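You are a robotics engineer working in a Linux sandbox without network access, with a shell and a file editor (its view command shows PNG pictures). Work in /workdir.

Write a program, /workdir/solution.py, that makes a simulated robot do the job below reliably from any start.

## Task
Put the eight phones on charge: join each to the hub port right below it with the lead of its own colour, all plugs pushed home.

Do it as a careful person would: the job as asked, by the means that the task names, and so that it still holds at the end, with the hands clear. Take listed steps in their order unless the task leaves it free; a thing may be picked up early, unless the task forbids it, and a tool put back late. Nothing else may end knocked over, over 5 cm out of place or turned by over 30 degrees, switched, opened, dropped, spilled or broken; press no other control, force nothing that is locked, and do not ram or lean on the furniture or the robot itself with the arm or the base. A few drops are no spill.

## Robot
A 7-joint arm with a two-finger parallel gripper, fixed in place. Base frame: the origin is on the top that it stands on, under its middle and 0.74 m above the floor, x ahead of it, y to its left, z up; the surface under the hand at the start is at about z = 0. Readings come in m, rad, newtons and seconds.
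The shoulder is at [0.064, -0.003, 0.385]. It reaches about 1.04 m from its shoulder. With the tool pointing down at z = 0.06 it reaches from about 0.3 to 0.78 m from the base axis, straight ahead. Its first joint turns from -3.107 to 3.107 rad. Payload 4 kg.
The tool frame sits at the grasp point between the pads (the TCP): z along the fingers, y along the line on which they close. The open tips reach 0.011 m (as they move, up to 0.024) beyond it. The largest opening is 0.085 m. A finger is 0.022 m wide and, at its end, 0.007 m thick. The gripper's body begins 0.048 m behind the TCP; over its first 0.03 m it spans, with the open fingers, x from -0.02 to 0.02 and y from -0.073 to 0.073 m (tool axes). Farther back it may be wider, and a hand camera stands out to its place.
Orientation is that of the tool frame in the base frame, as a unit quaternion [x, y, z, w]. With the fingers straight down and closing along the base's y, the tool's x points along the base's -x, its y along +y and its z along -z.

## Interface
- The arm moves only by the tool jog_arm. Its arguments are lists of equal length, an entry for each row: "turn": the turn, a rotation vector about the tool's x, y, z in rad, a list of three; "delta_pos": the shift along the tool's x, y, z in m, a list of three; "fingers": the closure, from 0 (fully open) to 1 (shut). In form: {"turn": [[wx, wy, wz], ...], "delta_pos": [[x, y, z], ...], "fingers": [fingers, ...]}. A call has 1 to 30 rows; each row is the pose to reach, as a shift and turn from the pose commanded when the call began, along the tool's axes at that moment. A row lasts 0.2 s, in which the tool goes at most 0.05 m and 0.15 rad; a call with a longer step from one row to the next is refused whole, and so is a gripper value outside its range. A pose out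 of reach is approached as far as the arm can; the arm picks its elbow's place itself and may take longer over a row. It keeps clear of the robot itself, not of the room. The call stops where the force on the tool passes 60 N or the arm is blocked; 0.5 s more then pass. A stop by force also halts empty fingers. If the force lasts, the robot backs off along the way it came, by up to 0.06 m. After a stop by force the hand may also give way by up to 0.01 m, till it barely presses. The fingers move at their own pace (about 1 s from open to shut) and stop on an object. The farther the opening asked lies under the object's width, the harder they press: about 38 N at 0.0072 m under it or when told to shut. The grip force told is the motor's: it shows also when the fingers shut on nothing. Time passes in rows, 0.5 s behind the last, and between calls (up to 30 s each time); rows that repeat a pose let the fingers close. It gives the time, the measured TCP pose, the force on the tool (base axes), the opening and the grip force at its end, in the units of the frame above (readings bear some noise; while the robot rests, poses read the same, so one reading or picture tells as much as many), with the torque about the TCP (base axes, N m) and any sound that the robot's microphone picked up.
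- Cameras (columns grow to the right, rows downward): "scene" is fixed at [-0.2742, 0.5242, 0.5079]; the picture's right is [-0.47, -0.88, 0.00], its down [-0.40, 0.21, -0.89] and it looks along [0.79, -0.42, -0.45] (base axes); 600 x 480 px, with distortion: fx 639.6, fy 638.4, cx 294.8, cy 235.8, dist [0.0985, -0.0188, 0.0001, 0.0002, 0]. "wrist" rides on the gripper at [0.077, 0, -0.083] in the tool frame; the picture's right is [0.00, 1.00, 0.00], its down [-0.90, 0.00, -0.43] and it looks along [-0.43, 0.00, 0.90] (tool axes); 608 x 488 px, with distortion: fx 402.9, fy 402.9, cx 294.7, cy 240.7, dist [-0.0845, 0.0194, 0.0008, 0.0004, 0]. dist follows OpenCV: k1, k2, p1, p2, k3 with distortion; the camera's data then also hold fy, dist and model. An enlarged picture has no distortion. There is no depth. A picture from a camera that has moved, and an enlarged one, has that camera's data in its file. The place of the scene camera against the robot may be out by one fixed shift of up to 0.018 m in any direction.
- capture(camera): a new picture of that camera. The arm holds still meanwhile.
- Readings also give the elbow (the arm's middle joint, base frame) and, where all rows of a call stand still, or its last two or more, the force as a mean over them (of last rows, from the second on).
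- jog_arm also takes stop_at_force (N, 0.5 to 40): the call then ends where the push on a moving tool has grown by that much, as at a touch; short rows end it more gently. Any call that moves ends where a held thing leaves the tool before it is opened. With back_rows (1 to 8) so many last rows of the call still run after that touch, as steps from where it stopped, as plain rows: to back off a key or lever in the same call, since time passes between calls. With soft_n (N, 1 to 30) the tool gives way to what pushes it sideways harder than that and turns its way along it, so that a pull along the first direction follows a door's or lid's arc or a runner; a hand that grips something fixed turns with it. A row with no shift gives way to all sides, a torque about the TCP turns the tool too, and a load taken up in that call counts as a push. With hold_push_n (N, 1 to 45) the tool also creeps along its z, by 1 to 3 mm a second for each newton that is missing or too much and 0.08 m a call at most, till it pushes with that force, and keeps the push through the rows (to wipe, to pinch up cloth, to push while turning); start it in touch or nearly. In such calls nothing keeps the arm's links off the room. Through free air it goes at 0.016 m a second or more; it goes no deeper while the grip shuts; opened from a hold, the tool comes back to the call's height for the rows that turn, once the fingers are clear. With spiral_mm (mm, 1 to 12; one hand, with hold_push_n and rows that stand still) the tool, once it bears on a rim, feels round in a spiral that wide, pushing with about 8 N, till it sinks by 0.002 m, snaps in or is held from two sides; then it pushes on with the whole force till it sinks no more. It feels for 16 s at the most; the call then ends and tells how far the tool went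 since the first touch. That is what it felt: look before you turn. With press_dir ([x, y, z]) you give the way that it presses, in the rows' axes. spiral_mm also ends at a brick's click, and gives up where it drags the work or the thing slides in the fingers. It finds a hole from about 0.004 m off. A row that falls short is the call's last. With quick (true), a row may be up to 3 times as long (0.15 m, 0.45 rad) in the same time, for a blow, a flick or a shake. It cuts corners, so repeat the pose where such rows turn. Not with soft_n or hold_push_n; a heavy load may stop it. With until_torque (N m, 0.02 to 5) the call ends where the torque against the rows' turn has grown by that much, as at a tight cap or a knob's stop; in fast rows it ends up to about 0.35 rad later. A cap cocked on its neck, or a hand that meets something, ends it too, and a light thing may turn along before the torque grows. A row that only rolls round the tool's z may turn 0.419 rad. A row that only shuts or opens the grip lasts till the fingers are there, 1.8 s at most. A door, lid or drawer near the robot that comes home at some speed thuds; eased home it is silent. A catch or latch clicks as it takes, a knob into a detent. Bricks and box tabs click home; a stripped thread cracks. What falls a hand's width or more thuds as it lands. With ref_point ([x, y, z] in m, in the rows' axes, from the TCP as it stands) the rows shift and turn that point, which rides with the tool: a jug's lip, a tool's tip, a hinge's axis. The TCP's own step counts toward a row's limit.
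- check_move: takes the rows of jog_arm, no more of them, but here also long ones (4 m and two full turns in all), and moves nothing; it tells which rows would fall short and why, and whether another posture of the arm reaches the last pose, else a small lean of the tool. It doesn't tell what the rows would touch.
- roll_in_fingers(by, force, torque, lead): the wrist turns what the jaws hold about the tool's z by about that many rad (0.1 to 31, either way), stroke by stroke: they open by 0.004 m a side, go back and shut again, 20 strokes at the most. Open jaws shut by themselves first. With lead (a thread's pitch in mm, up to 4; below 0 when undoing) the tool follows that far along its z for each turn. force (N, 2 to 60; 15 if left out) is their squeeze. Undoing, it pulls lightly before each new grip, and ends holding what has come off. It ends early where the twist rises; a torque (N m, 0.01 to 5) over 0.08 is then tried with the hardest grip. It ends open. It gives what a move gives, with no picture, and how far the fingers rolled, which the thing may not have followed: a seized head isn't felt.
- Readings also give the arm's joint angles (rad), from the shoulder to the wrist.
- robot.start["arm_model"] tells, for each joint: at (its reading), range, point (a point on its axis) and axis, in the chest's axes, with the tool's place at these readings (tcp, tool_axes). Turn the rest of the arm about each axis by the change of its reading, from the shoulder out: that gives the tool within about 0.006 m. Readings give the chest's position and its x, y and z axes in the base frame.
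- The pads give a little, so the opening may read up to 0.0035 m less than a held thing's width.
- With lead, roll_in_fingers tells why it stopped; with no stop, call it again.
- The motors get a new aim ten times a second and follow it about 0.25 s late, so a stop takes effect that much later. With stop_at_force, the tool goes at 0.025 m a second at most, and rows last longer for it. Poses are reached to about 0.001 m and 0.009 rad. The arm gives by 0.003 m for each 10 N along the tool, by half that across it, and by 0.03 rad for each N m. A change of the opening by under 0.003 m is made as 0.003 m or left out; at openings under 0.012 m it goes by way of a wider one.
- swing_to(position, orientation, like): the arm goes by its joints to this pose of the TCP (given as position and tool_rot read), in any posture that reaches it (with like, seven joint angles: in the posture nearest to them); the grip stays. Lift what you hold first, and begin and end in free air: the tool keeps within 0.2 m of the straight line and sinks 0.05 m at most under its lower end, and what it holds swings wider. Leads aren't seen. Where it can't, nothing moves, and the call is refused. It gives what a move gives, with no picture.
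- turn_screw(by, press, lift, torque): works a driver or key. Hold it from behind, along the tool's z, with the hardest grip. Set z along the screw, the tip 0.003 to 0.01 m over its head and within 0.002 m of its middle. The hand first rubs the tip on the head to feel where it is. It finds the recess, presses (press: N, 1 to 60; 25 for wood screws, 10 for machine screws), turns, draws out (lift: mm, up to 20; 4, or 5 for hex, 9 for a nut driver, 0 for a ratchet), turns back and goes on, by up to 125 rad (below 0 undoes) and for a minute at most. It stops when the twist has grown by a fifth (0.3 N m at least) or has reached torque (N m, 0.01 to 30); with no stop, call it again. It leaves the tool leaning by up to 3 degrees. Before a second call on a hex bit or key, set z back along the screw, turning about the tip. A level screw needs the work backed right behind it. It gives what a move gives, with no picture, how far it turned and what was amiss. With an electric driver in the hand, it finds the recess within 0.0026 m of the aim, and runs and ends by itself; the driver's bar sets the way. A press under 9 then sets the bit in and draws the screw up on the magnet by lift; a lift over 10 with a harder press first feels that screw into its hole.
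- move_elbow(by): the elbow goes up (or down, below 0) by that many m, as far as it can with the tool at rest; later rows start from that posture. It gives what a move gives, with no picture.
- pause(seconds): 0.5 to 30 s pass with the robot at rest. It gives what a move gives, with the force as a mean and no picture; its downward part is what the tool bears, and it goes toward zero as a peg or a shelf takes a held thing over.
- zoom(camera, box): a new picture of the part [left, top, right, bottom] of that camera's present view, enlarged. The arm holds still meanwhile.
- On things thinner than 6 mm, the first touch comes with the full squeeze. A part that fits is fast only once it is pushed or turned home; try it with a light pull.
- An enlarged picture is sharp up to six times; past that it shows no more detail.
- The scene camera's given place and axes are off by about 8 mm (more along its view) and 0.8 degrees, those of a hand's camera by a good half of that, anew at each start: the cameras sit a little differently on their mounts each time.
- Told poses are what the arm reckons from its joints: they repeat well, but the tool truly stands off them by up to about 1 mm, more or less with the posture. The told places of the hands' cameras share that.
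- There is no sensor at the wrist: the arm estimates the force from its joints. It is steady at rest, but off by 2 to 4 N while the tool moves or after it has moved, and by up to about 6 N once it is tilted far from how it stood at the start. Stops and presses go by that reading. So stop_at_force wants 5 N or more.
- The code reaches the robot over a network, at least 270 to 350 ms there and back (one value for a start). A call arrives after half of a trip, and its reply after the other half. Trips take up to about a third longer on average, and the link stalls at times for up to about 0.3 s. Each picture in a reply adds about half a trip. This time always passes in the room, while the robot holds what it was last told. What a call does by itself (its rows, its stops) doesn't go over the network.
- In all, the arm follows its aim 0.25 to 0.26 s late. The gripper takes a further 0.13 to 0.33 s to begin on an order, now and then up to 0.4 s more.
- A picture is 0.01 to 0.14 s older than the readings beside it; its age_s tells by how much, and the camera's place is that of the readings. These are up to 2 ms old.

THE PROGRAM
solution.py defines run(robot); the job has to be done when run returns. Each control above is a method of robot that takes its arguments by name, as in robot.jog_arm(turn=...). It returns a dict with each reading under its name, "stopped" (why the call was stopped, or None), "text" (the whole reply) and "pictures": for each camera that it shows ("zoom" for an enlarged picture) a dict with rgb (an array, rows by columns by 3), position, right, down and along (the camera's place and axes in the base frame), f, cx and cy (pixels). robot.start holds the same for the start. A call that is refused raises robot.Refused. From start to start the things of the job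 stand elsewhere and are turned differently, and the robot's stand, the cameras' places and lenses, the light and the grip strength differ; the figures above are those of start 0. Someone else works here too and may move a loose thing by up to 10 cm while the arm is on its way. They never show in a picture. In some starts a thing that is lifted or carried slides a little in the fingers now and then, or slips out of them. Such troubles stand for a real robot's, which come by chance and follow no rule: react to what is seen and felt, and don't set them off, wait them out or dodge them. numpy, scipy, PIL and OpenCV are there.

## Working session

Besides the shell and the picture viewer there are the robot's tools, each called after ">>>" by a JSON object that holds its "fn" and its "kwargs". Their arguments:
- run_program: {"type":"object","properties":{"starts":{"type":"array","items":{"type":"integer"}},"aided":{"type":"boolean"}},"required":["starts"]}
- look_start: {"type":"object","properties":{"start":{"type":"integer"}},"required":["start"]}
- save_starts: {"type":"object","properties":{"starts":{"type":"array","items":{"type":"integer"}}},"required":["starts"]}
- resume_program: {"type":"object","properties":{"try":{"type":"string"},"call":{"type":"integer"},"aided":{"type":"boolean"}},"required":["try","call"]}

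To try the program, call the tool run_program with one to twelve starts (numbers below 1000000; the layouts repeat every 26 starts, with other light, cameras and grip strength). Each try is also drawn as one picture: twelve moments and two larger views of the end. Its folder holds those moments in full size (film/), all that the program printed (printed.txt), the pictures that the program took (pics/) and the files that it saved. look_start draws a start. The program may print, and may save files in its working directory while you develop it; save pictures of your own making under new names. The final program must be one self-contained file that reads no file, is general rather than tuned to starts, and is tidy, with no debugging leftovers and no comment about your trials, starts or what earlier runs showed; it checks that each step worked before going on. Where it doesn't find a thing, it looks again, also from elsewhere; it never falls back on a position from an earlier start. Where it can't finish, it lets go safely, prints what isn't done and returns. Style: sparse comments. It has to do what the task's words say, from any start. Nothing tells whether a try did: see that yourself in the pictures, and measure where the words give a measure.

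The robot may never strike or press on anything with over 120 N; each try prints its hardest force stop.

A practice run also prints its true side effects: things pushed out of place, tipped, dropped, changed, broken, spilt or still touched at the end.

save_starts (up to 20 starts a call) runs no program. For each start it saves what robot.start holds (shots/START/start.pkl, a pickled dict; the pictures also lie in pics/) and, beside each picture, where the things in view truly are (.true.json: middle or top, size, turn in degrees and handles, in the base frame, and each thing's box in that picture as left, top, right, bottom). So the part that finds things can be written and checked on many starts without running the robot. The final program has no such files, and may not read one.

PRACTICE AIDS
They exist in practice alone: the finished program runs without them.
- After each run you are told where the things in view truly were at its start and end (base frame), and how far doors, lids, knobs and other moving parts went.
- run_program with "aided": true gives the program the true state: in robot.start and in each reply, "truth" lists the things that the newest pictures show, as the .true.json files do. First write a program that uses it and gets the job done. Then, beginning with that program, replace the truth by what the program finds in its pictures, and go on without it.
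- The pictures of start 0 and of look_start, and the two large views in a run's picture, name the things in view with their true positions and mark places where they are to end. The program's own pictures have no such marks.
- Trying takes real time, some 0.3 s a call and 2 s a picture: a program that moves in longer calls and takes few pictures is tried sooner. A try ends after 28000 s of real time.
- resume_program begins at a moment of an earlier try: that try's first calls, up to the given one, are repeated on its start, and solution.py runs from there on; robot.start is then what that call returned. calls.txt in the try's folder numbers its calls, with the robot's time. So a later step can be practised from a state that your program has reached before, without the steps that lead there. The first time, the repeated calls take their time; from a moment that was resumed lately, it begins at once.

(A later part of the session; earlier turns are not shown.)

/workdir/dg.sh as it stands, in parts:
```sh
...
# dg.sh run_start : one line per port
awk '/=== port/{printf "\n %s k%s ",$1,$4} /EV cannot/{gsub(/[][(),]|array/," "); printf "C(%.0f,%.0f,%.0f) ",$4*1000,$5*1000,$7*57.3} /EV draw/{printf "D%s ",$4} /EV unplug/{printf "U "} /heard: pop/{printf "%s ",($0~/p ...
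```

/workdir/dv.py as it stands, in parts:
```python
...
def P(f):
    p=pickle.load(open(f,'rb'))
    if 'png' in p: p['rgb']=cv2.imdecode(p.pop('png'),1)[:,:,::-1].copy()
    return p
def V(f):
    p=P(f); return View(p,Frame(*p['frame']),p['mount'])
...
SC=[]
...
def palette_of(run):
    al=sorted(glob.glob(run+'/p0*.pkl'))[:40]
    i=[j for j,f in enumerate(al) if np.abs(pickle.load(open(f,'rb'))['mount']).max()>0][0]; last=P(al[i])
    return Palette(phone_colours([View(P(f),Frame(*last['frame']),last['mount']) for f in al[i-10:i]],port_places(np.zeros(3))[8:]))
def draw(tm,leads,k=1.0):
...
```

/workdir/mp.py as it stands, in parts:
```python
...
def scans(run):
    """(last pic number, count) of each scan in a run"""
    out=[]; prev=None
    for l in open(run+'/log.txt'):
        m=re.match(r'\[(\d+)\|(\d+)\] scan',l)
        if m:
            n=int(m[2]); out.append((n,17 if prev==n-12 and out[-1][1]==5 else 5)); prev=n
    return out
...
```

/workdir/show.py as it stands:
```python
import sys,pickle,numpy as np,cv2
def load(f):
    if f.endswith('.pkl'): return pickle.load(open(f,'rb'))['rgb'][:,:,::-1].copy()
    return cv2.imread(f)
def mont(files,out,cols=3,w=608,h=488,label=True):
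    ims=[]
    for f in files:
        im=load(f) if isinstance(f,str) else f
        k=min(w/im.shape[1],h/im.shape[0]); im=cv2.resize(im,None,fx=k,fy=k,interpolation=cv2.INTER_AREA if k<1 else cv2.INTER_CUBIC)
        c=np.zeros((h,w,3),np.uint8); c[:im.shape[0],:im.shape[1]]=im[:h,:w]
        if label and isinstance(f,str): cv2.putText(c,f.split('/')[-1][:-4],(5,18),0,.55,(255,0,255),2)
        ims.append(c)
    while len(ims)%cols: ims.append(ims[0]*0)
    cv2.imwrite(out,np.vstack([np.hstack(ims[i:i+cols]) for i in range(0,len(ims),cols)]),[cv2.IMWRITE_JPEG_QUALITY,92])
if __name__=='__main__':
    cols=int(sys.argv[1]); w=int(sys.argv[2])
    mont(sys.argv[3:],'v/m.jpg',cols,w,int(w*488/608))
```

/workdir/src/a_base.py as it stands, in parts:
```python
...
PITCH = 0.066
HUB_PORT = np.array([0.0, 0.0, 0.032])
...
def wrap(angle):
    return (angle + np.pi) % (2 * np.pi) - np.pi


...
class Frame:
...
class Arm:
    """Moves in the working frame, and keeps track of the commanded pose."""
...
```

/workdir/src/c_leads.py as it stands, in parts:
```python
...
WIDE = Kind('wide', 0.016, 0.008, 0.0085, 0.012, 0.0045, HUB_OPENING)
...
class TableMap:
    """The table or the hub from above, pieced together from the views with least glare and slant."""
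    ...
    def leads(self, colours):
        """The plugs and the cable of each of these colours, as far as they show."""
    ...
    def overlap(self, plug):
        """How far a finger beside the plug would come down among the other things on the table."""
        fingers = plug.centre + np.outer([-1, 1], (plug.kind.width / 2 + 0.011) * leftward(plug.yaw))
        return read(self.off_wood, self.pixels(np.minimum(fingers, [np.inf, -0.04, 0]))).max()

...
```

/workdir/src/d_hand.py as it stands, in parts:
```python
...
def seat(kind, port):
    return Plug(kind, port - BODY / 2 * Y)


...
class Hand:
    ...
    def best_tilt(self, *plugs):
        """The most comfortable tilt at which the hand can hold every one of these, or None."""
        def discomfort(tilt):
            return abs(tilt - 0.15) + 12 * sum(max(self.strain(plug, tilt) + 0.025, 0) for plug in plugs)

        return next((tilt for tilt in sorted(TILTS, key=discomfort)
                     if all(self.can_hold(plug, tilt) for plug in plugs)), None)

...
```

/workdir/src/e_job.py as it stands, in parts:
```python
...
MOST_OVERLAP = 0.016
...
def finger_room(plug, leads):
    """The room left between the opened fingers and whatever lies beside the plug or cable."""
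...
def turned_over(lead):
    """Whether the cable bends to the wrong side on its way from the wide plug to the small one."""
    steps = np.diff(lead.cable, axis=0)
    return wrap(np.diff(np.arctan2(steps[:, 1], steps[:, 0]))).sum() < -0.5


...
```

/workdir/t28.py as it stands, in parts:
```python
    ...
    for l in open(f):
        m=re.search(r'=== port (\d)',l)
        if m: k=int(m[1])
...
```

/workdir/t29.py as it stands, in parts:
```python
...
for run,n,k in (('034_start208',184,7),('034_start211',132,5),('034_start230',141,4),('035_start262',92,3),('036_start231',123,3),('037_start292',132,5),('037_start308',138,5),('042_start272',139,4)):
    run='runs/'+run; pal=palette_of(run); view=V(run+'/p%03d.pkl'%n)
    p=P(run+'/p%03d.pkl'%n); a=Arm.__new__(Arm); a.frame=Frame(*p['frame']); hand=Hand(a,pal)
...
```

View /workdir/v/m.jpg

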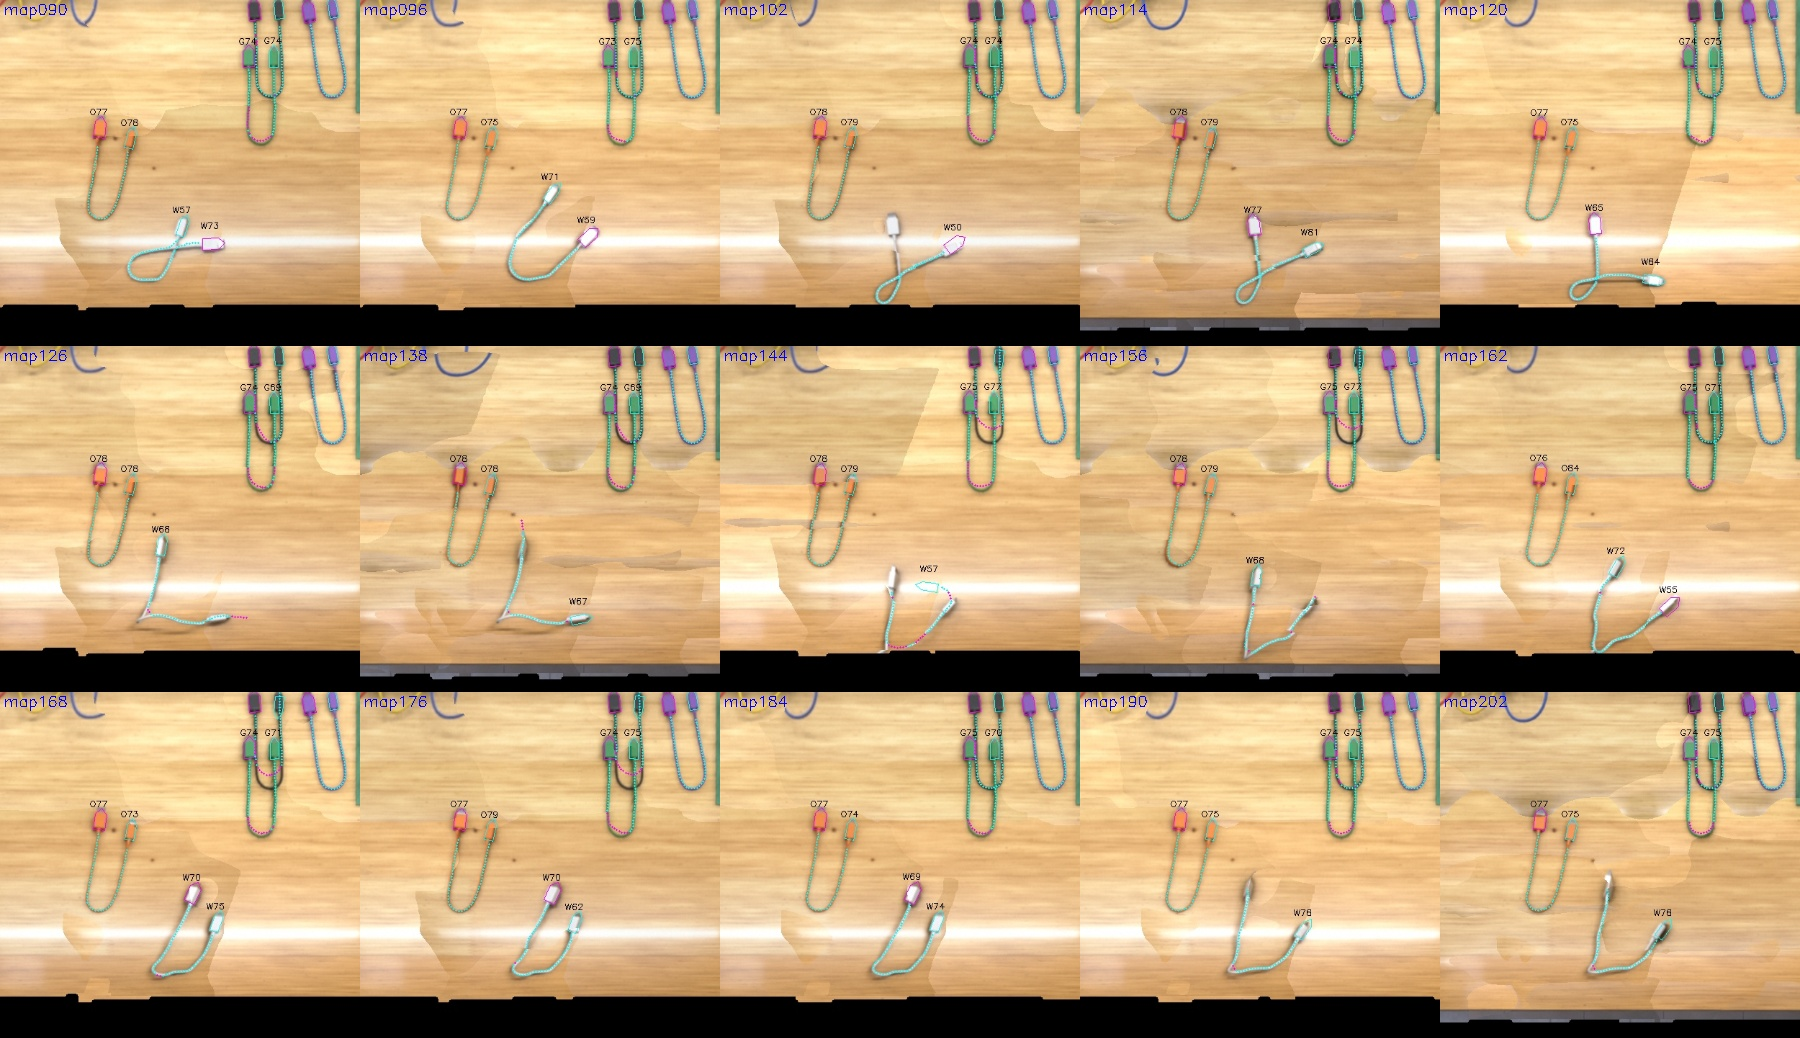

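```bash
cd /workdir && cat > t30.py <<'E'
from dv import *
import re,sys
# for every own-lead lift (or spread): why
def views_of(run,n,count): return [V(run+'/p%03d.pkl'%i) for i in range(n-count+1,n+1)]
runs=sorted(glob.glob('runs/03[4579]_start*')+glob.glob('runs/044_start*'))
ims=[]
for run in runs:
    seq=''; k=0; last=None; scans=[]; hist={}; pal=None; done=0
    for l in open(run+'/log.txt'):
        m=re.search(r'=== port (\d)',l)
        if m: k=int(m[1])
        m=re.search(r' scan .* map(\d+)',l)
        if m:
            n=int(m[1]); last=(n,17 if scans and scans[-1]==n-12 else 5); scans.append(n)
        if 'EV unplug' in l: hist[k]=hist.get(k,'')+'U'
        m=re.search(r'park (\d) (lift|drag|spread)',l)
        if m:
            j=int(m[1]); h=hist.get(j,'')
            if j==k and m[2]=='lift' and h and h[-1]!='U' and len(h)<4:
                pal=pal or palette_of(run)
                tm=TableMap(views_of(run,*last),pal); leads=tm.leads(range(k,8))
                if k in leads:
                    ld=leads[k]; w=ld.plugs.get(WIDE)
                    p=P(run+'/p%03d.pkl'%last[0]); a=Arm.__new__(Arm); a.frame=Frame(*p['frame']); hand=Hand(a,pal)
                    st=np.diff(ld.cable,axis=0); curl=wrap(np.diff(np.arctan2(st[:,1],st[:,0]))).sum()
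                    why='nowide' if w is None else ' '.join(x for x,c in (('over',turned_over(ld)),('ovl',tm.overlap(w)>MOST_OVERLAP),('reach',hand.best_tilt(w,seat(WIDE,HUB_PORT+k*PITCH*X)) is None),('room',finger_room(w,leads)<0.001)) if c)
                    print(run[5:],k,h,last,'curl %.1f'%curl,why)
                    im=cv2.copyMakeBorder(draw(tm,{k:ld}),200,200,200,200,0); c=ld.points.mean(0); x,y=int((c[0]+.16)*1000)+200,int(-c[1]*1000)+200
                    im=im[y-105:y+105,x-110:x+110].copy(); cv2.putText(im,'%s %s %s'%(run[5:].replace('start',''),h,why),(3,14),0,.5,(255,0,0),1); ims.append(im)
            hist[j]=h+m[2][0]
    print('   ',run[5:],' '.join(v for v in hist.values() if 'l' in v)[:80]) if 0 else None
    for v in hist.values(): SC.append(v[:5])
import collections; print(collections.Counter(SC).most_common())
ims+=[np.zeros_like(ims[0])]*(-len(ims)%8)
cv2.imwrite('v/m.jpg',np.vstack([np.hstack(ims[i:i+8]) for i in range(0,len(ims),8)]))
E
python3 t30.py
```

```text
034_start208 6 dd (155, 5) curl 3.4 room
034_start215 2 d (69, 5) curl 3.4 room
034_start215 4 dd (121, 5) curl 2.8 room
034_start217 3 d (86, 5) curl 3.2 room
034_start218 2 l (149, 17) curl 3.8 room
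034_start221 2 l (75, 5) curl 3.0 room
034_start226 3 d (87, 5) curl 3.3 room
034_start226 3 dl (93, 5) curl 3.3 room
034_start226 4 d (122, 5) curl 3.2 room
034_start230 3 dd (98, 5) curl 3.2 room
034_start230 4 Ul (176, 17) curl 4.6 nowide
034_start231 3 dd (109, 5) curl 3.4 room
035_start230 3 dd (103, 5) curl 3.3 room
035_start230 7 d (188, 5) curl 3.2 room
035_start261 6 dd (155, 5) curl 3.1 room
035_start262 3 dUd (106, 5) curl 3.4 room
035_start266 7 d (160, 5) curl 3.3 room
035_start266 7 dl (166, 5) curl 4.1 room
035_start271 7 l (160, 5) curl 4.1 room
035_start272 3 d (86, 5) curl 3.3 room
035_start272 7 dd (217, 17) curl 2.8 nowide
037_start304 4 d (134, 5) curl 3.4 room
039_start266 3 l (126, 17) curl 3.9 room
039_start266 3 ll (144, 17) curl 3.8 room
039_start304 4 l (190, 5) curl 3.4 room
044_start320 3 l (90, 5) curl -2.5 over
044_start320 3 ll (96, 5) curl -3.0 over
044_start320 3 lll (114, 17) curl -4.4 over
[('d', 121), ('l', 59), ('ds', 16), ('dd', 10), ('ddl', 8), ('dl', 7), ('ll', 3), ('ddd', 3), ('Ul', 2), ('U', 2), ('dssdl', 2), ('s', 2), ('dss', 2), ('ls', 2), ('lUUlU', 1), ('dll', 1), ('Ull', 1), ('dUdl', 1), ('dllUl', 1), ('llU', 1), ('ddlUU', 1), ('ddls', 1), ('dsUUU', 1), ('dlsss', 1), ('sslls', 1), ('lll', 1), ('ssd', 1), ('lllll', 1), ('dUUUU', 1), ('llUUl', 1), ('UUl', 1)]
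```

View /workdir/v/m.jpg

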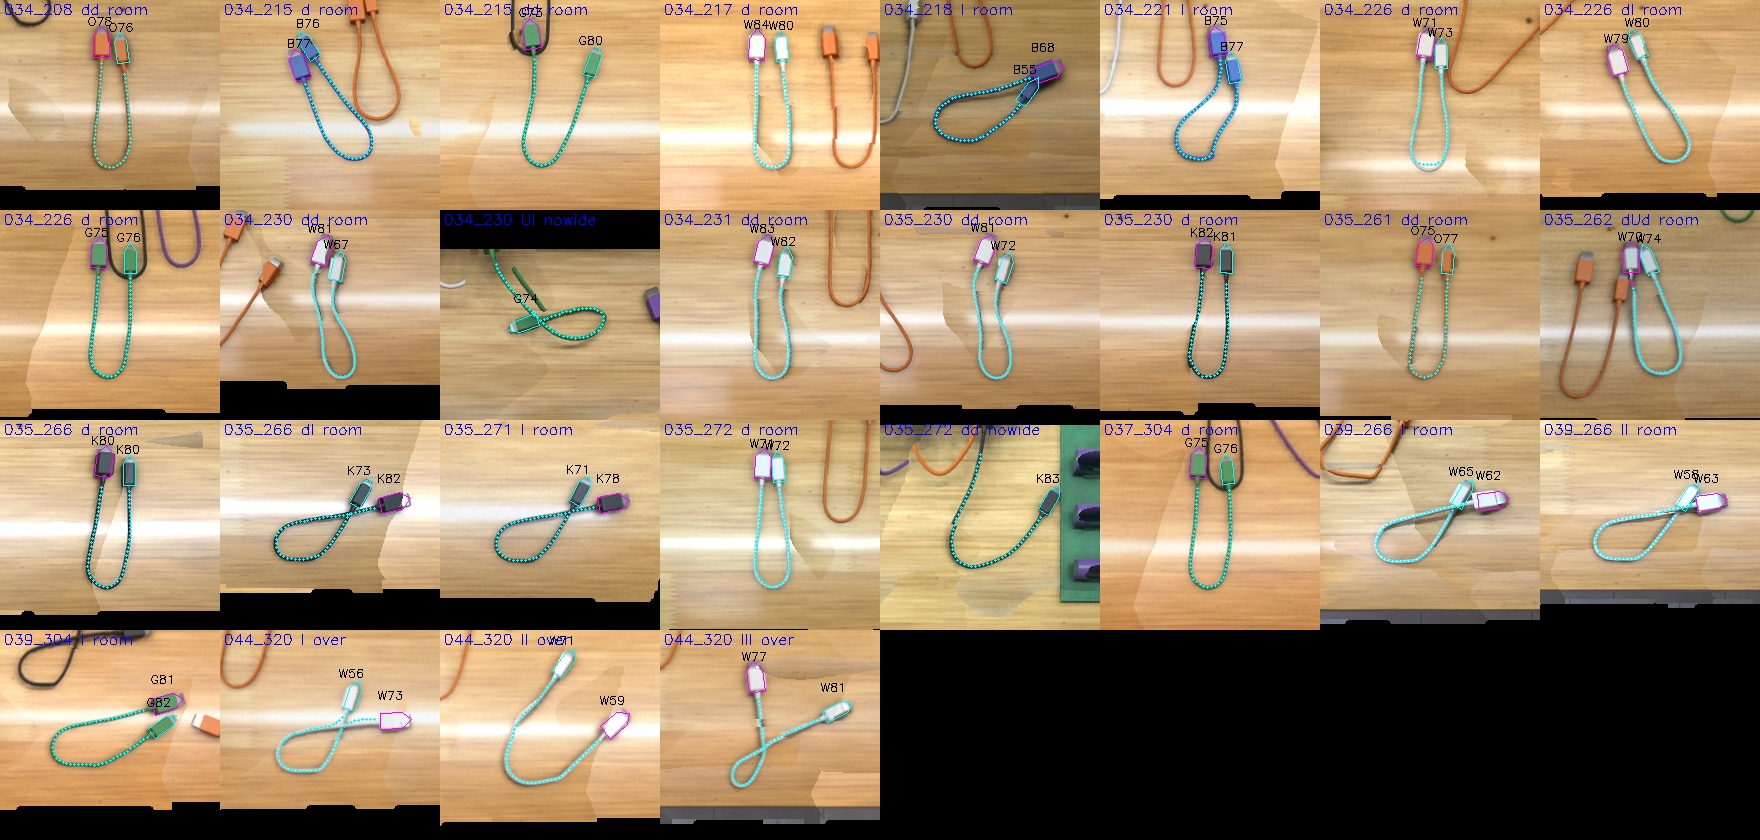

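```bash
cd /workdir && for f in runs/03[2-9]_start*/log.txt runs/04[0-4]_start*/log.txt; do awk -v f=$(echo $f | cut -c6-17) '/=== port/{k=$4} / grip /{g=$3; s=""; n=$1} / sight /{s="sighted"} /  ! .*left the tool/{printf "%s %s k%s %s %s %s | ", f,$1,k,g,s,$7} /  ! .*left the tool/{w=3} /heard: .*(thud|clatter)/{printf "thud "} w&&/(park |close |EV cannot|EV press)/{printf "%s %s %s; ",$2,$3,$4; w--; if(!w)print ""}' $f; done | cut -c1-130
```

```text
032_start18/ [467|140] k4 small  7: | close 4 small; park 7 drag; close 5 wide; 
032_start18/ [593|182] k5 small  9: | EV cannot (array([; close 5 wide; close 5 small; 
032_start24/ [603|220] k3 wide  9: | thud close 3 wide; close 3 small; park 7 drag; 
032_start24/ [1630|600] k7 small  9: | close 7 small; close 7 wide; close 7 small; 
033_start19/ [1842|522] k6 wide  3: | park 7 drag; park 6 lift; park 6 lift; 
033_start23/ [759|212] k7 wide  6: | thud close 7 wide; close 7 small; 034_start218 [138|51] k0 wide  7: | thud close 0 wide; clos
034_start218 [301|106] k1 small  9: | close 1 small; park 6 drag; park 2 lift; 
034_start221 [377|107] k3 small  9: | close 3 small; park 7 drag; close 4 wide; 
034_start226 [552|154] k5 wide  5: | close 5 wide; close 5 small; close 6 wide; 
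034_start230 [373|107] k3 wide  10: | thud close 3 wide; close 3 small; park 7 drag; 
034_start230 [550|159] k4 cable  5: | park 4 lift; close 4 wide; close 4 small; 
034_start231 [225|67] k1 small  9: | close 1 small; close 2 wide; close 2 small; 
035_start230 [227|67] k1 small  7: | close 1 small; close 2 wide; close 2 small; 
035_start230 [578|158] k5 small  6: | close 5 small; close 6 wide; close 6 small; 
035_start266 [2139|587] k7 wide  7: | close 7 wide; park 7 drag; close 7 wide; 
037_start297 [520|146] k6 wide  7: | close 6 wide; EV press ; close 6 small; 
037_start305 [735|211] k7 wide  7: | thud close 7 wide; close 7 small; 037_start311 [1178|353] k7 wide  3: | close 7 wide; park 7 
039_start304 [118|45] k0 wide  7: | thud close 0 wide; close 0 small; park 6 lift; 
040_start304 [1924|499] k1 wide  8: | close 1 wide; close 1 small; close 1 small; 
040_start304 [2097|538] k1 small sighted 4: | park 1 lift; park 1 lift; park 1 lift; 
042_start266 [773|227] k7 small  2: | close 7 small; close 7 small; 042_start266 [830|240] k7 small  3: | park 7 lift; close 7 wid
042_start272 [738|216] k7 wide sighted 3: | close 7 small; EV press ; 042_start311 [1070|304] k7 small sighted 5: | EV cannot (arr
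043_start303 [607|172] k4 small  8: | close 4 small; close 5 wide; EV cannot (array([; 
044_start318 [496|154] k4 small  10: | close 4 small; close 5 wide; close 5 small; 
044_start320 [3970|1263] k5 wide sighted 2: | close 5 small; EV press ; close 5 small; 
044_start322 [647|188] k7 wide  8: | thud close 7 wide; close 7 small; 
```

```bash
cd /workdir && wc -l src/*.py && cat src/e_job.py
```

```text
  302 src/a_base.py
  234 src/b_bench.py
  409 src/c_leads.py
  309 src/d_hand.py
   52 src/dev.py
  373 src/e_job.py
 1679 total


# The job

FLUSH = 0.0004
MOST_OVERLAP = 0.016
MIDDLE = round(CABLE / CABLE_STEP / 2)
CLEARING = Frame([0.046, -0.092, 0.0], -0.55)
SCANS = (
    [(x, y, 0.25) for x, y in ((0.12, -0.37), (0.06, -0.22), (0.24, -0.22), (0.42, -0.22), (0.37, -0.37))],
    [(x, y, 0.19) for y, way in ((-0.4, -1), (-0.27, 1), (-0.14, -1))
     for x in (0.02, 0.17, 0.32, 0.47)[::way]],
)


def in_zone(points, k):
    """Which points lie where the k-th lead is laid while it is plugged in."""
    return (np.abs(points[..., 0] - k * PITCH - 0.04) < 0.07) & (points[..., 1] > -0.185)


def touching(one, other):
    gaps = np.linalg.norm(one.points[:, None] - other.points, axis=2) - one.radii[:, None] - other.radii
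    return np.nonzero(gaps < -0.001)


def covers(one, other):
    mine, theirs = touching(one, other)
    return len(mine) > 0 and one.shown[mine].min() > other.shown[theirs].min()


def finger_room(plug, leads):
    """The room left between the opened fingers and whatever lies beside the plug or cable."""
    points = np.vstack([lead.points for lead in leads.values()])
    radii = np.concatenate([lead.radii for lead in leads.values()])
    across, along = np.abs((points - plug.centre[:2]) @ turn_z(plug.yaw)[:2, :2] + [0, 0.006]).T
    beside = across > 0.004
    outer = max(plug.kind.width + SLACK, 0.013) / 2 + FINGER_THICK
    gaps = np.hypot(np.maximum(across - outer, 0), np.maximum(along - FINGER_HALF, 0)) - radii
    return gaps[beside].min(initial=1.0)


def turned_over(lead):
    """Whether the cable bends to the wrong side on its way from the wide plug to the small one."""
    steps = np.diff(lead.cable, axis=0)
    return wrap(np.diff(np.arctan2(steps[:, 1], steps[:, 0]))).sum() < -0.5


def side_by_side(lead):
    """Whether both plugs show, uncrossed, with the small one to the right of the wide one."""
    wide, small = lead.plugs.get(WIDE), lead.plugs.get(SMALL)
    return (wide and small and not turned_over(lead)
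            and (small.centre - wide.centre) @ leftward(wide.yaw) < -0.008)


def cord_at(cable, index):
    way = cable[index - 2] - cable[index + 2]
    return Plug(CORD, np.append(cable[index, :2], 0.002), np.arctan2(-way[0], way[1]))


class Job:
    def __init__(self, arm):
        self.arm = arm
        phone_ports, colours = survey(arm)
        self.seats = {(k, kind): seat(kind, ports[k]) for k in range(PORTS)
                      for kind, ports in ((WIDE, port_places(0)), (SMALL, phone_ports))}
        self.palette = Palette(colours)
        self.hand = Hand(arm, self.palette)
        self.table, self.standoffs = None, {}
        self.presses, self.unplugs, self.spreads, self.draws = (Counter() for _ in range(4))

    def pending(self, k):
        """The plugs not yet home. One that has had a second, firm push gets a wider margin."""
        return [kind for kind in (WIDE, SMALL)
                if self.standoffs.get((k, kind), np.inf) > FLUSH * (2 if self.presses[k, kind] else 1)]

    def plugged(self, k):
        return [kind for kind in (WIDE, SMALL) if (k, kind) in self.standoffs]

    def avoid_all_but(self, k):
        """Keep the hand clear of the seated plugs, except for those of the k-th lead."""
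        self.hand.obstacles = obstacles([self.seats[key] for key in self.standoffs if key[0] != k])

    def inspect(self, k):
        """See whether the plugs put into the k-th pair of ports are there, and how far they stand out."""
        arm = self.arm
        for kind in self.plugged(k):
            goal, spot = self.seats[k, kind], np.array([k * PITCH - 0.04, 0.03, 0.16])
            arm.set_opening(OPENING)
            if np.linalg.norm(arm.aim - spot) > 0.005:
                self.hand.go(spot, 0.0, 0.15)
            self.standoffs[k, kind] = standoff(Closeup(arm.zoom(goal.centre), self.palette, k), goal)
            if self.standoffs[k, kind] is None:
                del self.standoffs[k, kind]
        note('inspect', k, [round(float(self.standoffs.get((k, kind), -1)) * 1000, 1) for kind in (WIDE, SMALL)])

    def scan(self):
        """Map the table, from more places if a loose lead does not show whole."""
        arm = self.arm
        doubtful = [k for k in range(PORTS) if not self.plugged(k)]
        self.hand.rise(0.22)
        arm.set_opening(OPENING)
        views, leads = [], {}
        for places in SCANS:
            for place in np.array(places):
                if not views:
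                    arm.swing(place, 0.0, 0.15)
                arm.travel((place, 0.0, 0.15))
                views.append(arm.look())
            self.table = TableMap(views, self.palette)
            for k, lead in self.table.leads(doubtful).items():
                leads[k] = max(leads.get(k, lead), lead, key=lambda one: len(one.plugs) + one.support)
            note('scan', ' '.join('%d:%d/%.1f' % (k, len(lead.plugs), lead.support) for k, lead in leads.items()), picture(self.table, leads))
            doubtful = [k for k in doubtful
                        if k not in leads or len(leads[k].plugs) < 2 or leads[k].support < 0.15]
            if not doubtful:
                break
        return leads

    def free_spot(self, k, now, leads, holds):
        """Where the k-th lead can wait for its turn, as a frame at its bend, and whether to drag it there."""
        table, lead = self.table, leads[k]
        taken = (~table.wood).astype(np.uint8)
        for j in set(leads) - {k}:
            for pixel, radius in zip(table.pixels(leads[j].points), leads[j].radii):
                cv2.circle(taken, pixel.astype(int), int(radius / table.RES) + 2, 1, -1)
        room = cv2.distanceTransform(1 - taken, cv2.DIST_L2, 3) * table.RES
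        narrow = grid([-0.033, 0, 0], 0.011 * X, 0.014 * Y, 7, 11).reshape(-1, 3)
        splayed = narrow * [1.7, 1, 1] + 0.02 * X
        start = lead.cable[MIDDLE] * [1, 1, 0]
        yaws = [plug.yaw for plug in lead.plugs.values()]
        trails = (side_by_side(lead) and not self.unplugs[k]
                  and abs(np.mean(yaws)) < 0.8 and np.abs(yaws).max() < 1.3)

        def cost(points):
            crowding = np.mean(np.maximum(1 - read(room, table.pixels(points)) / 0.025, 0) ** 2)
            return 2 * crowding + sum(in_zone(points, j).any() for j in range(now, k + 1))

        options = []
        for yaw in (0.0, np.pi / 2):
            for bend in grid([0.06, -0.43, 0], 0.02 * X, 0.02 * Y, 23, 11).reshape(-1, 3):
                spot, shift = Frame(bend, yaw), bend - start
                effort = 0.3 + 0.01 * yaw + 0.02 * abs(bend[0] - 0.25)
                options.append((cost(spot.out(splayed)) + effort, spot, False))
                if trails and not yaw and abs(shift[0]) < -0.7 * shift[1] - 0.03:
                    way = read(room, table.pixels(np.linspace(start, bend, 30)))
                    effort = 2 * np.mean(way < 0.012) + 0.5 * abs(shift[0]) - 0.1 * shift[1]
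                    options.append((cost(spot.out(narrow)) + effort, spot, True))
        for _, spot, dragged in sorted(options, key=lambda option: option[0]):
            bend = Plug(CORD, spot.origin + 0.002 * Z, spot.yaw + np.pi / 2)
            wide = Plug(WIDE, spot.out([-0.02 if dragged else 0.03, 0.12, 0.004]), spot.yaw)
            if (self.hand.can_hold(bend, self.hand.tilt_for(holds[dragged]))
                    and self.hand.best_tilt(wide, self.seats[k, WIDE]) is not None):
                return spot, dragged
        raise Setback('there is no room to put a lead aside')

    def best_cord(self, cable, indices, leads):
        """The first of these places on a cable that has room for the fingers, or nearly so."""
        def cost(rank):
            cord = cords[rank]
            return rank + 8000 * max(0.003 - finger_room(cord, leads), 0) + 4000 * self.table.overlap(cord)

        cords = [cord_at(cable, index) for index in indices]
        ranked = [cords[rank] for rank in sorted(range(len(cords)), key=cost)]
        return next((cord for cord in ranked if self.hand.best_tilt(cord) is not None), ranked[0])

    def park(self, k, now, leads):
        """Put a lead aside: dragged by its middle, or lifted off centre so that its plugs land apart."""
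        hand, lead = self.hand, leads[k]
        holds = [self.best_cord(lead.cable, sorted(range(7, 48), key=lambda index: abs(index - aim)), leads)
                 for aim in (MIDDLE + 8, MIDDLE)]
        spot, dragged = self.free_spot(k, now, leads, holds)
        cord, self.unplugs[k], self.spreads[k] = holds[dragged], 0, 0
        note('park', k, 'drag' if dragged else 'lift', cord.centre, spot.origin, spot.yaw)
        hand.take_cord(k, cord, lead)
        if dragged:
            hand.drag(cord, (spot.origin - lead.cable[MIDDLE]) * [1, 1, 0])
        else:
            hand.move_by_bend(spot)

    def spread(self, k, leads):
        """Draw the small plug away from the wide one by its cable, to make room for a finger."""
        hand = self.hand
        self.spreads[k] += 1
        cord = self.best_cord(leads[k].cable[::-1], range(5, 20), leads)
        note('park', k, 'spread', cord.centre, cord.yaw)
        hand.take_cord(k, cord, leads[k])
        hand.drag(cord, -0.015 * (1 + self.spreads[k]) * leftward(cord.yaw))

    def can_take(self, k, plug):
        """Whether a plug can be taken and brought to its port past the lead's other, seated plug."""
        hand, others = self.hand, self.hand.obstacles
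        mate = self.seats[k, WIDE if plug.kind is SMALL else SMALL]
        hand.obstacles = np.vstack([others, obstacles([mate])])
        target = hand.within_grasp(plug, self.seats[k, plug.kind])
        hand.obstacles = others
        return target is not None and self.table.overlap(plug) < MOST_OVERLAP

    def first_plug(self, k, misses):
        """Clear the way for the k-th lead, or else plug it into the hub."""
        hand, goal = self.hand, self.seats[k, WIDE]
        leads = self.scan()
        if k not in leads:
            raise Setback('its lead is not to be seen')
        first = next((j for j in leads if j != k and in_zone(leads[j].points, k).any()), k)
        for _ in leads:
            first = next((j for j in leads if j != first and covers(leads[j], leads[first])), first)
        wide, small = leads[k].plugs.get(WIDE), leads[k].plugs.get(SMALL)
        if (first != k or wide is None or misses % 3 == 2 or self.unplugs[k] > 1 or turned_over(leads[k])
                or self.table.overlap(wide) > MOST_OVERLAP or hand.best_tilt(wide, goal) is None):
            return self.park(first, k, leads)
        if (finger_room(wide, {k: leads[k]}) < 0.001 and self.spreads[k] < 3 and side_by_side(leads[k])
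                and small.centre[1] > -0.36):
            return self.spread(k, leads)
        if finger_room(wide, leads) < 0.001:
            return self.park(k, k, leads)
        wide = hand.take(k, wide, goal)
        if (small and np.linalg.norm((wide.centre - goal.centre)[:2]) < 0.06 and abs(wide.yaw) < 0.5
                and self.can_take(k, small)):
            hand.lift_to_port(wide, goal)
        else:
            hand.lay_at_hub(goal)
        self.plug_in(k)

    def second_plug(self, k, kind):
        """Plug in the free end of a lead; if that cannot be got at, pull the other end out again."""
        arm, hand, goal = self.arm, self.hand, self.seats[k, kind]
        near, on_hub = np.array([[0.05, -0.075, 0.0], [0.01, 0.025, HUB_TOP]]) + k * PITCH * X
        arm.set_opening(OPENING)
        for offset, yaw in (([-0.02, -0.04, 0.16], 0.0), ([0.02, -0.12, 0.17], 0.2),
                            ([-0.06, -0.02, 0.15], -0.3), ([0.06, -0.02, 0.15], 0.0)):
            hand.go(near + offset, yaw, 0.1)
            view = arm.look()
            plug = (find_plug(view, self.palette, k, kind, near, 0.12)
                    or find_plug(view, self.palette, k, kind, on_hub, 0.04))
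            if plug:
                break
        takeable = plug and self.can_take(k, plug)
        self.avoid_all_but(None)
        if takeable:
            hand.lift_to_port(hand.take(k, plug, goal), goal)
            return self.plug_in(k)
        note('EV cannot', plug and (plug.centre - k * PITCH * X, round(plug.yaw, 2)))
        if not (plug and kind is SMALL and self.draws[k] < 2 and self.draw_out(k, plug, view)):
            self.unplug(k, self.plugged(k)[0])

    def draw_out(self, k, plug, view):
        """Drag the small plug into the open by its cable; False if that cannot be got at either."""
        hand, table = self.hand, TableMap([view], self.palette)
        lead = table.trace(table.likeness(k), [plug])
        on_table = np.linalg.norm(lead.points - plug.centre[:2], axis=1) < 0.08
        lead = lead._replace(shown=lead.shown * on_table)
        for index in range(2, 12):
            cord = cord_at(lead.cable[::-1], index)
            place = CLEARING.out([0, -0.017 - index * CABLE_STEP, 0.002]) + k * PITCH * X
            goal = Plug(CORD, place, CLEARING.yaw)
            hold = hand.within_grasp(cord, goal)
            if hold and hold.centre[1] < 0 and finger_room(cord, {k: lead}) > 0.003:
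                note('EV draw', index, hold.centre - k * PITCH * X, hold.yaw, hold.yaw - cord.yaw)
                self.draws[k] += 1
                hand.take_cord(k, hold, lead, goal, wider=0.003 + 0.02 * abs(hold.yaw - cord.yaw))
                hand.drag(hold, goal.centre - hold.centre, wrap(goal.yaw - hold.yaw))
                return True
        return False

    def take_plugged(self, k, kind, from_side=False):
        goal = self.seats[k, kind]
        self.avoid_all_but(k)
        self.hand.take_from_port(goal._replace(centre=goal.centre - self.standoffs[k, kind] * Y), from_side)

    def let_go(self, k):
        """Put a held plug down where it lies flat and is easy to take again."""
        if not set(self.plugged(k)) - {self.hand.held}:
            place, yaw = [0.01, -0.075, 0.0], 0.0
        elif self.hand.held is SMALL and self.arm.aim[2] > HUB_TOP:
            place, yaw = [0.01, 0.015, HUB_TOP], 0.15
        else:
            place, yaw = CLEARING.origin, CLEARING.yaw
        self.hand.let_go(Frame(place + k * PITCH * X, yaw))

    def unplug(self, k, kind):
        """Pull a plug out again, after those of the next lead; the first time, lay the lead anew at once."""
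        note('EV unplug', len(self.plugged(k + 1)))
        in_the_way = self.plugged(k + 1)
        if in_the_way:
            k, kind = k + 1, in_the_way[-1]
        self.unplugs[k], self.draws[k] = self.unplugs[k] + 1, 0
        self.take_plugged(k, kind, from_side=k > 0 and self.plugged(k) == [WIDE])
        self.hand.pull_out()
        if self.plugged(k) == [WIDE] and self.unplugs[k] == 1 and not in_the_way:
            self.hand.lay_at_hub(self.seats[k, WIDE])
            self.plug_in(k)
        else:
            self.let_go(k)
            self.inspect(k)
        self.inspect(k - 1)

    def plug_in(self, k):
        hand, kind = self.hand, self.hand.held
        self.standoffs[k, kind], self.presses[k, kind] = kind.nose, 0
        if not hand.insert(self.seats[k, kind]):
            raise Setback('the plug did not go in')
        hand.release()
        self.inspect(k)

    def press_home(self, k, kind):
        note('EV press')
        self.presses[k, kind] += 1
        self.take_plugged(k, kind)
        self.hand.push(self.hand.pose(self.seats[k, kind].centre)[0])
        self.hand.release()
        self.inspect(k)

    def step(self, k, misses):
        """Do the next thing that the k-th lead needs, after so many setbacks in a row."""
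        kind, plugged = self.pending(k)[0], self.plugged(k)
        self.avoid_all_but(k)
        if not plugged:
            self.first_plug(k, misses)
        elif kind in plugged and self.presses[k, kind] < 3:
            self.press_home(k, kind)
        elif kind in plugged:
            self.unplug(k, kind)
        elif misses % 3 == 2:
            self.unplug(k, plugged[0])
        else:
            self.second_plug(k, kind)

    def connect(self, k):
        """Work on the k-th lead until its plugs are seen to be home, or the last lead's are no longer."""
        misses, before = 0, self.plugged(k - 1)
        for turn in range(24):
            try:
                if misses or not turn:
                    self.inspect(k)
                if not self.pending(k) or misses > 5 or self.plugged(k - 1) != before:
                    return
                self.step(k, misses)
                misses = 0
            except (Setback, ValueError, self.arm.robot.Refused) as setback:
                note('SETBACK', k, setback, traceback.format_exc() if isinstance(setback, ValueError) else '')
                print(f'Setback at port {k + 1}: {setback}')
                misses += 1
                self.let_go(k)

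    def work(self):
        """Take the phones in their order, going back to any whose plugs have come loose since."""
        tries = Counter()
        while True:
            todo = [k for k in range(PORTS) if self.pending(k) and tries[k] < 4]
            if todo:
                tries[todo[0]] += 1
                note('=== port', todo[0], self.arm.reading['clock'])
                self.connect(todo[0])
                self.inspect(todo[0] - 1)
                continue
            for k in reversed(range(PORTS)):
                self.inspect(k)
            if not any(self.pending(k) and tries[k] < 4 for k in range(PORTS)):
                return


def run(robot):
    arm, job = Arm(robot), None
    try:
        job = Job(arm)
        job.work()
    except (Trouble, Setback, robot.Refused) as trouble:
        print('Stopped:', trouble)
        if job:
            job.hand.let_go()
    arm.move(np.append(arm.aim[:2], max(arm.aim[2], 0.25)))
    undone = [k + 1 for k in range(PORTS) if not job or job.pending(k)]
    print(f'Not on charge: the phones at ports {undone}.' if undone else 'All phones are on charge.')
```

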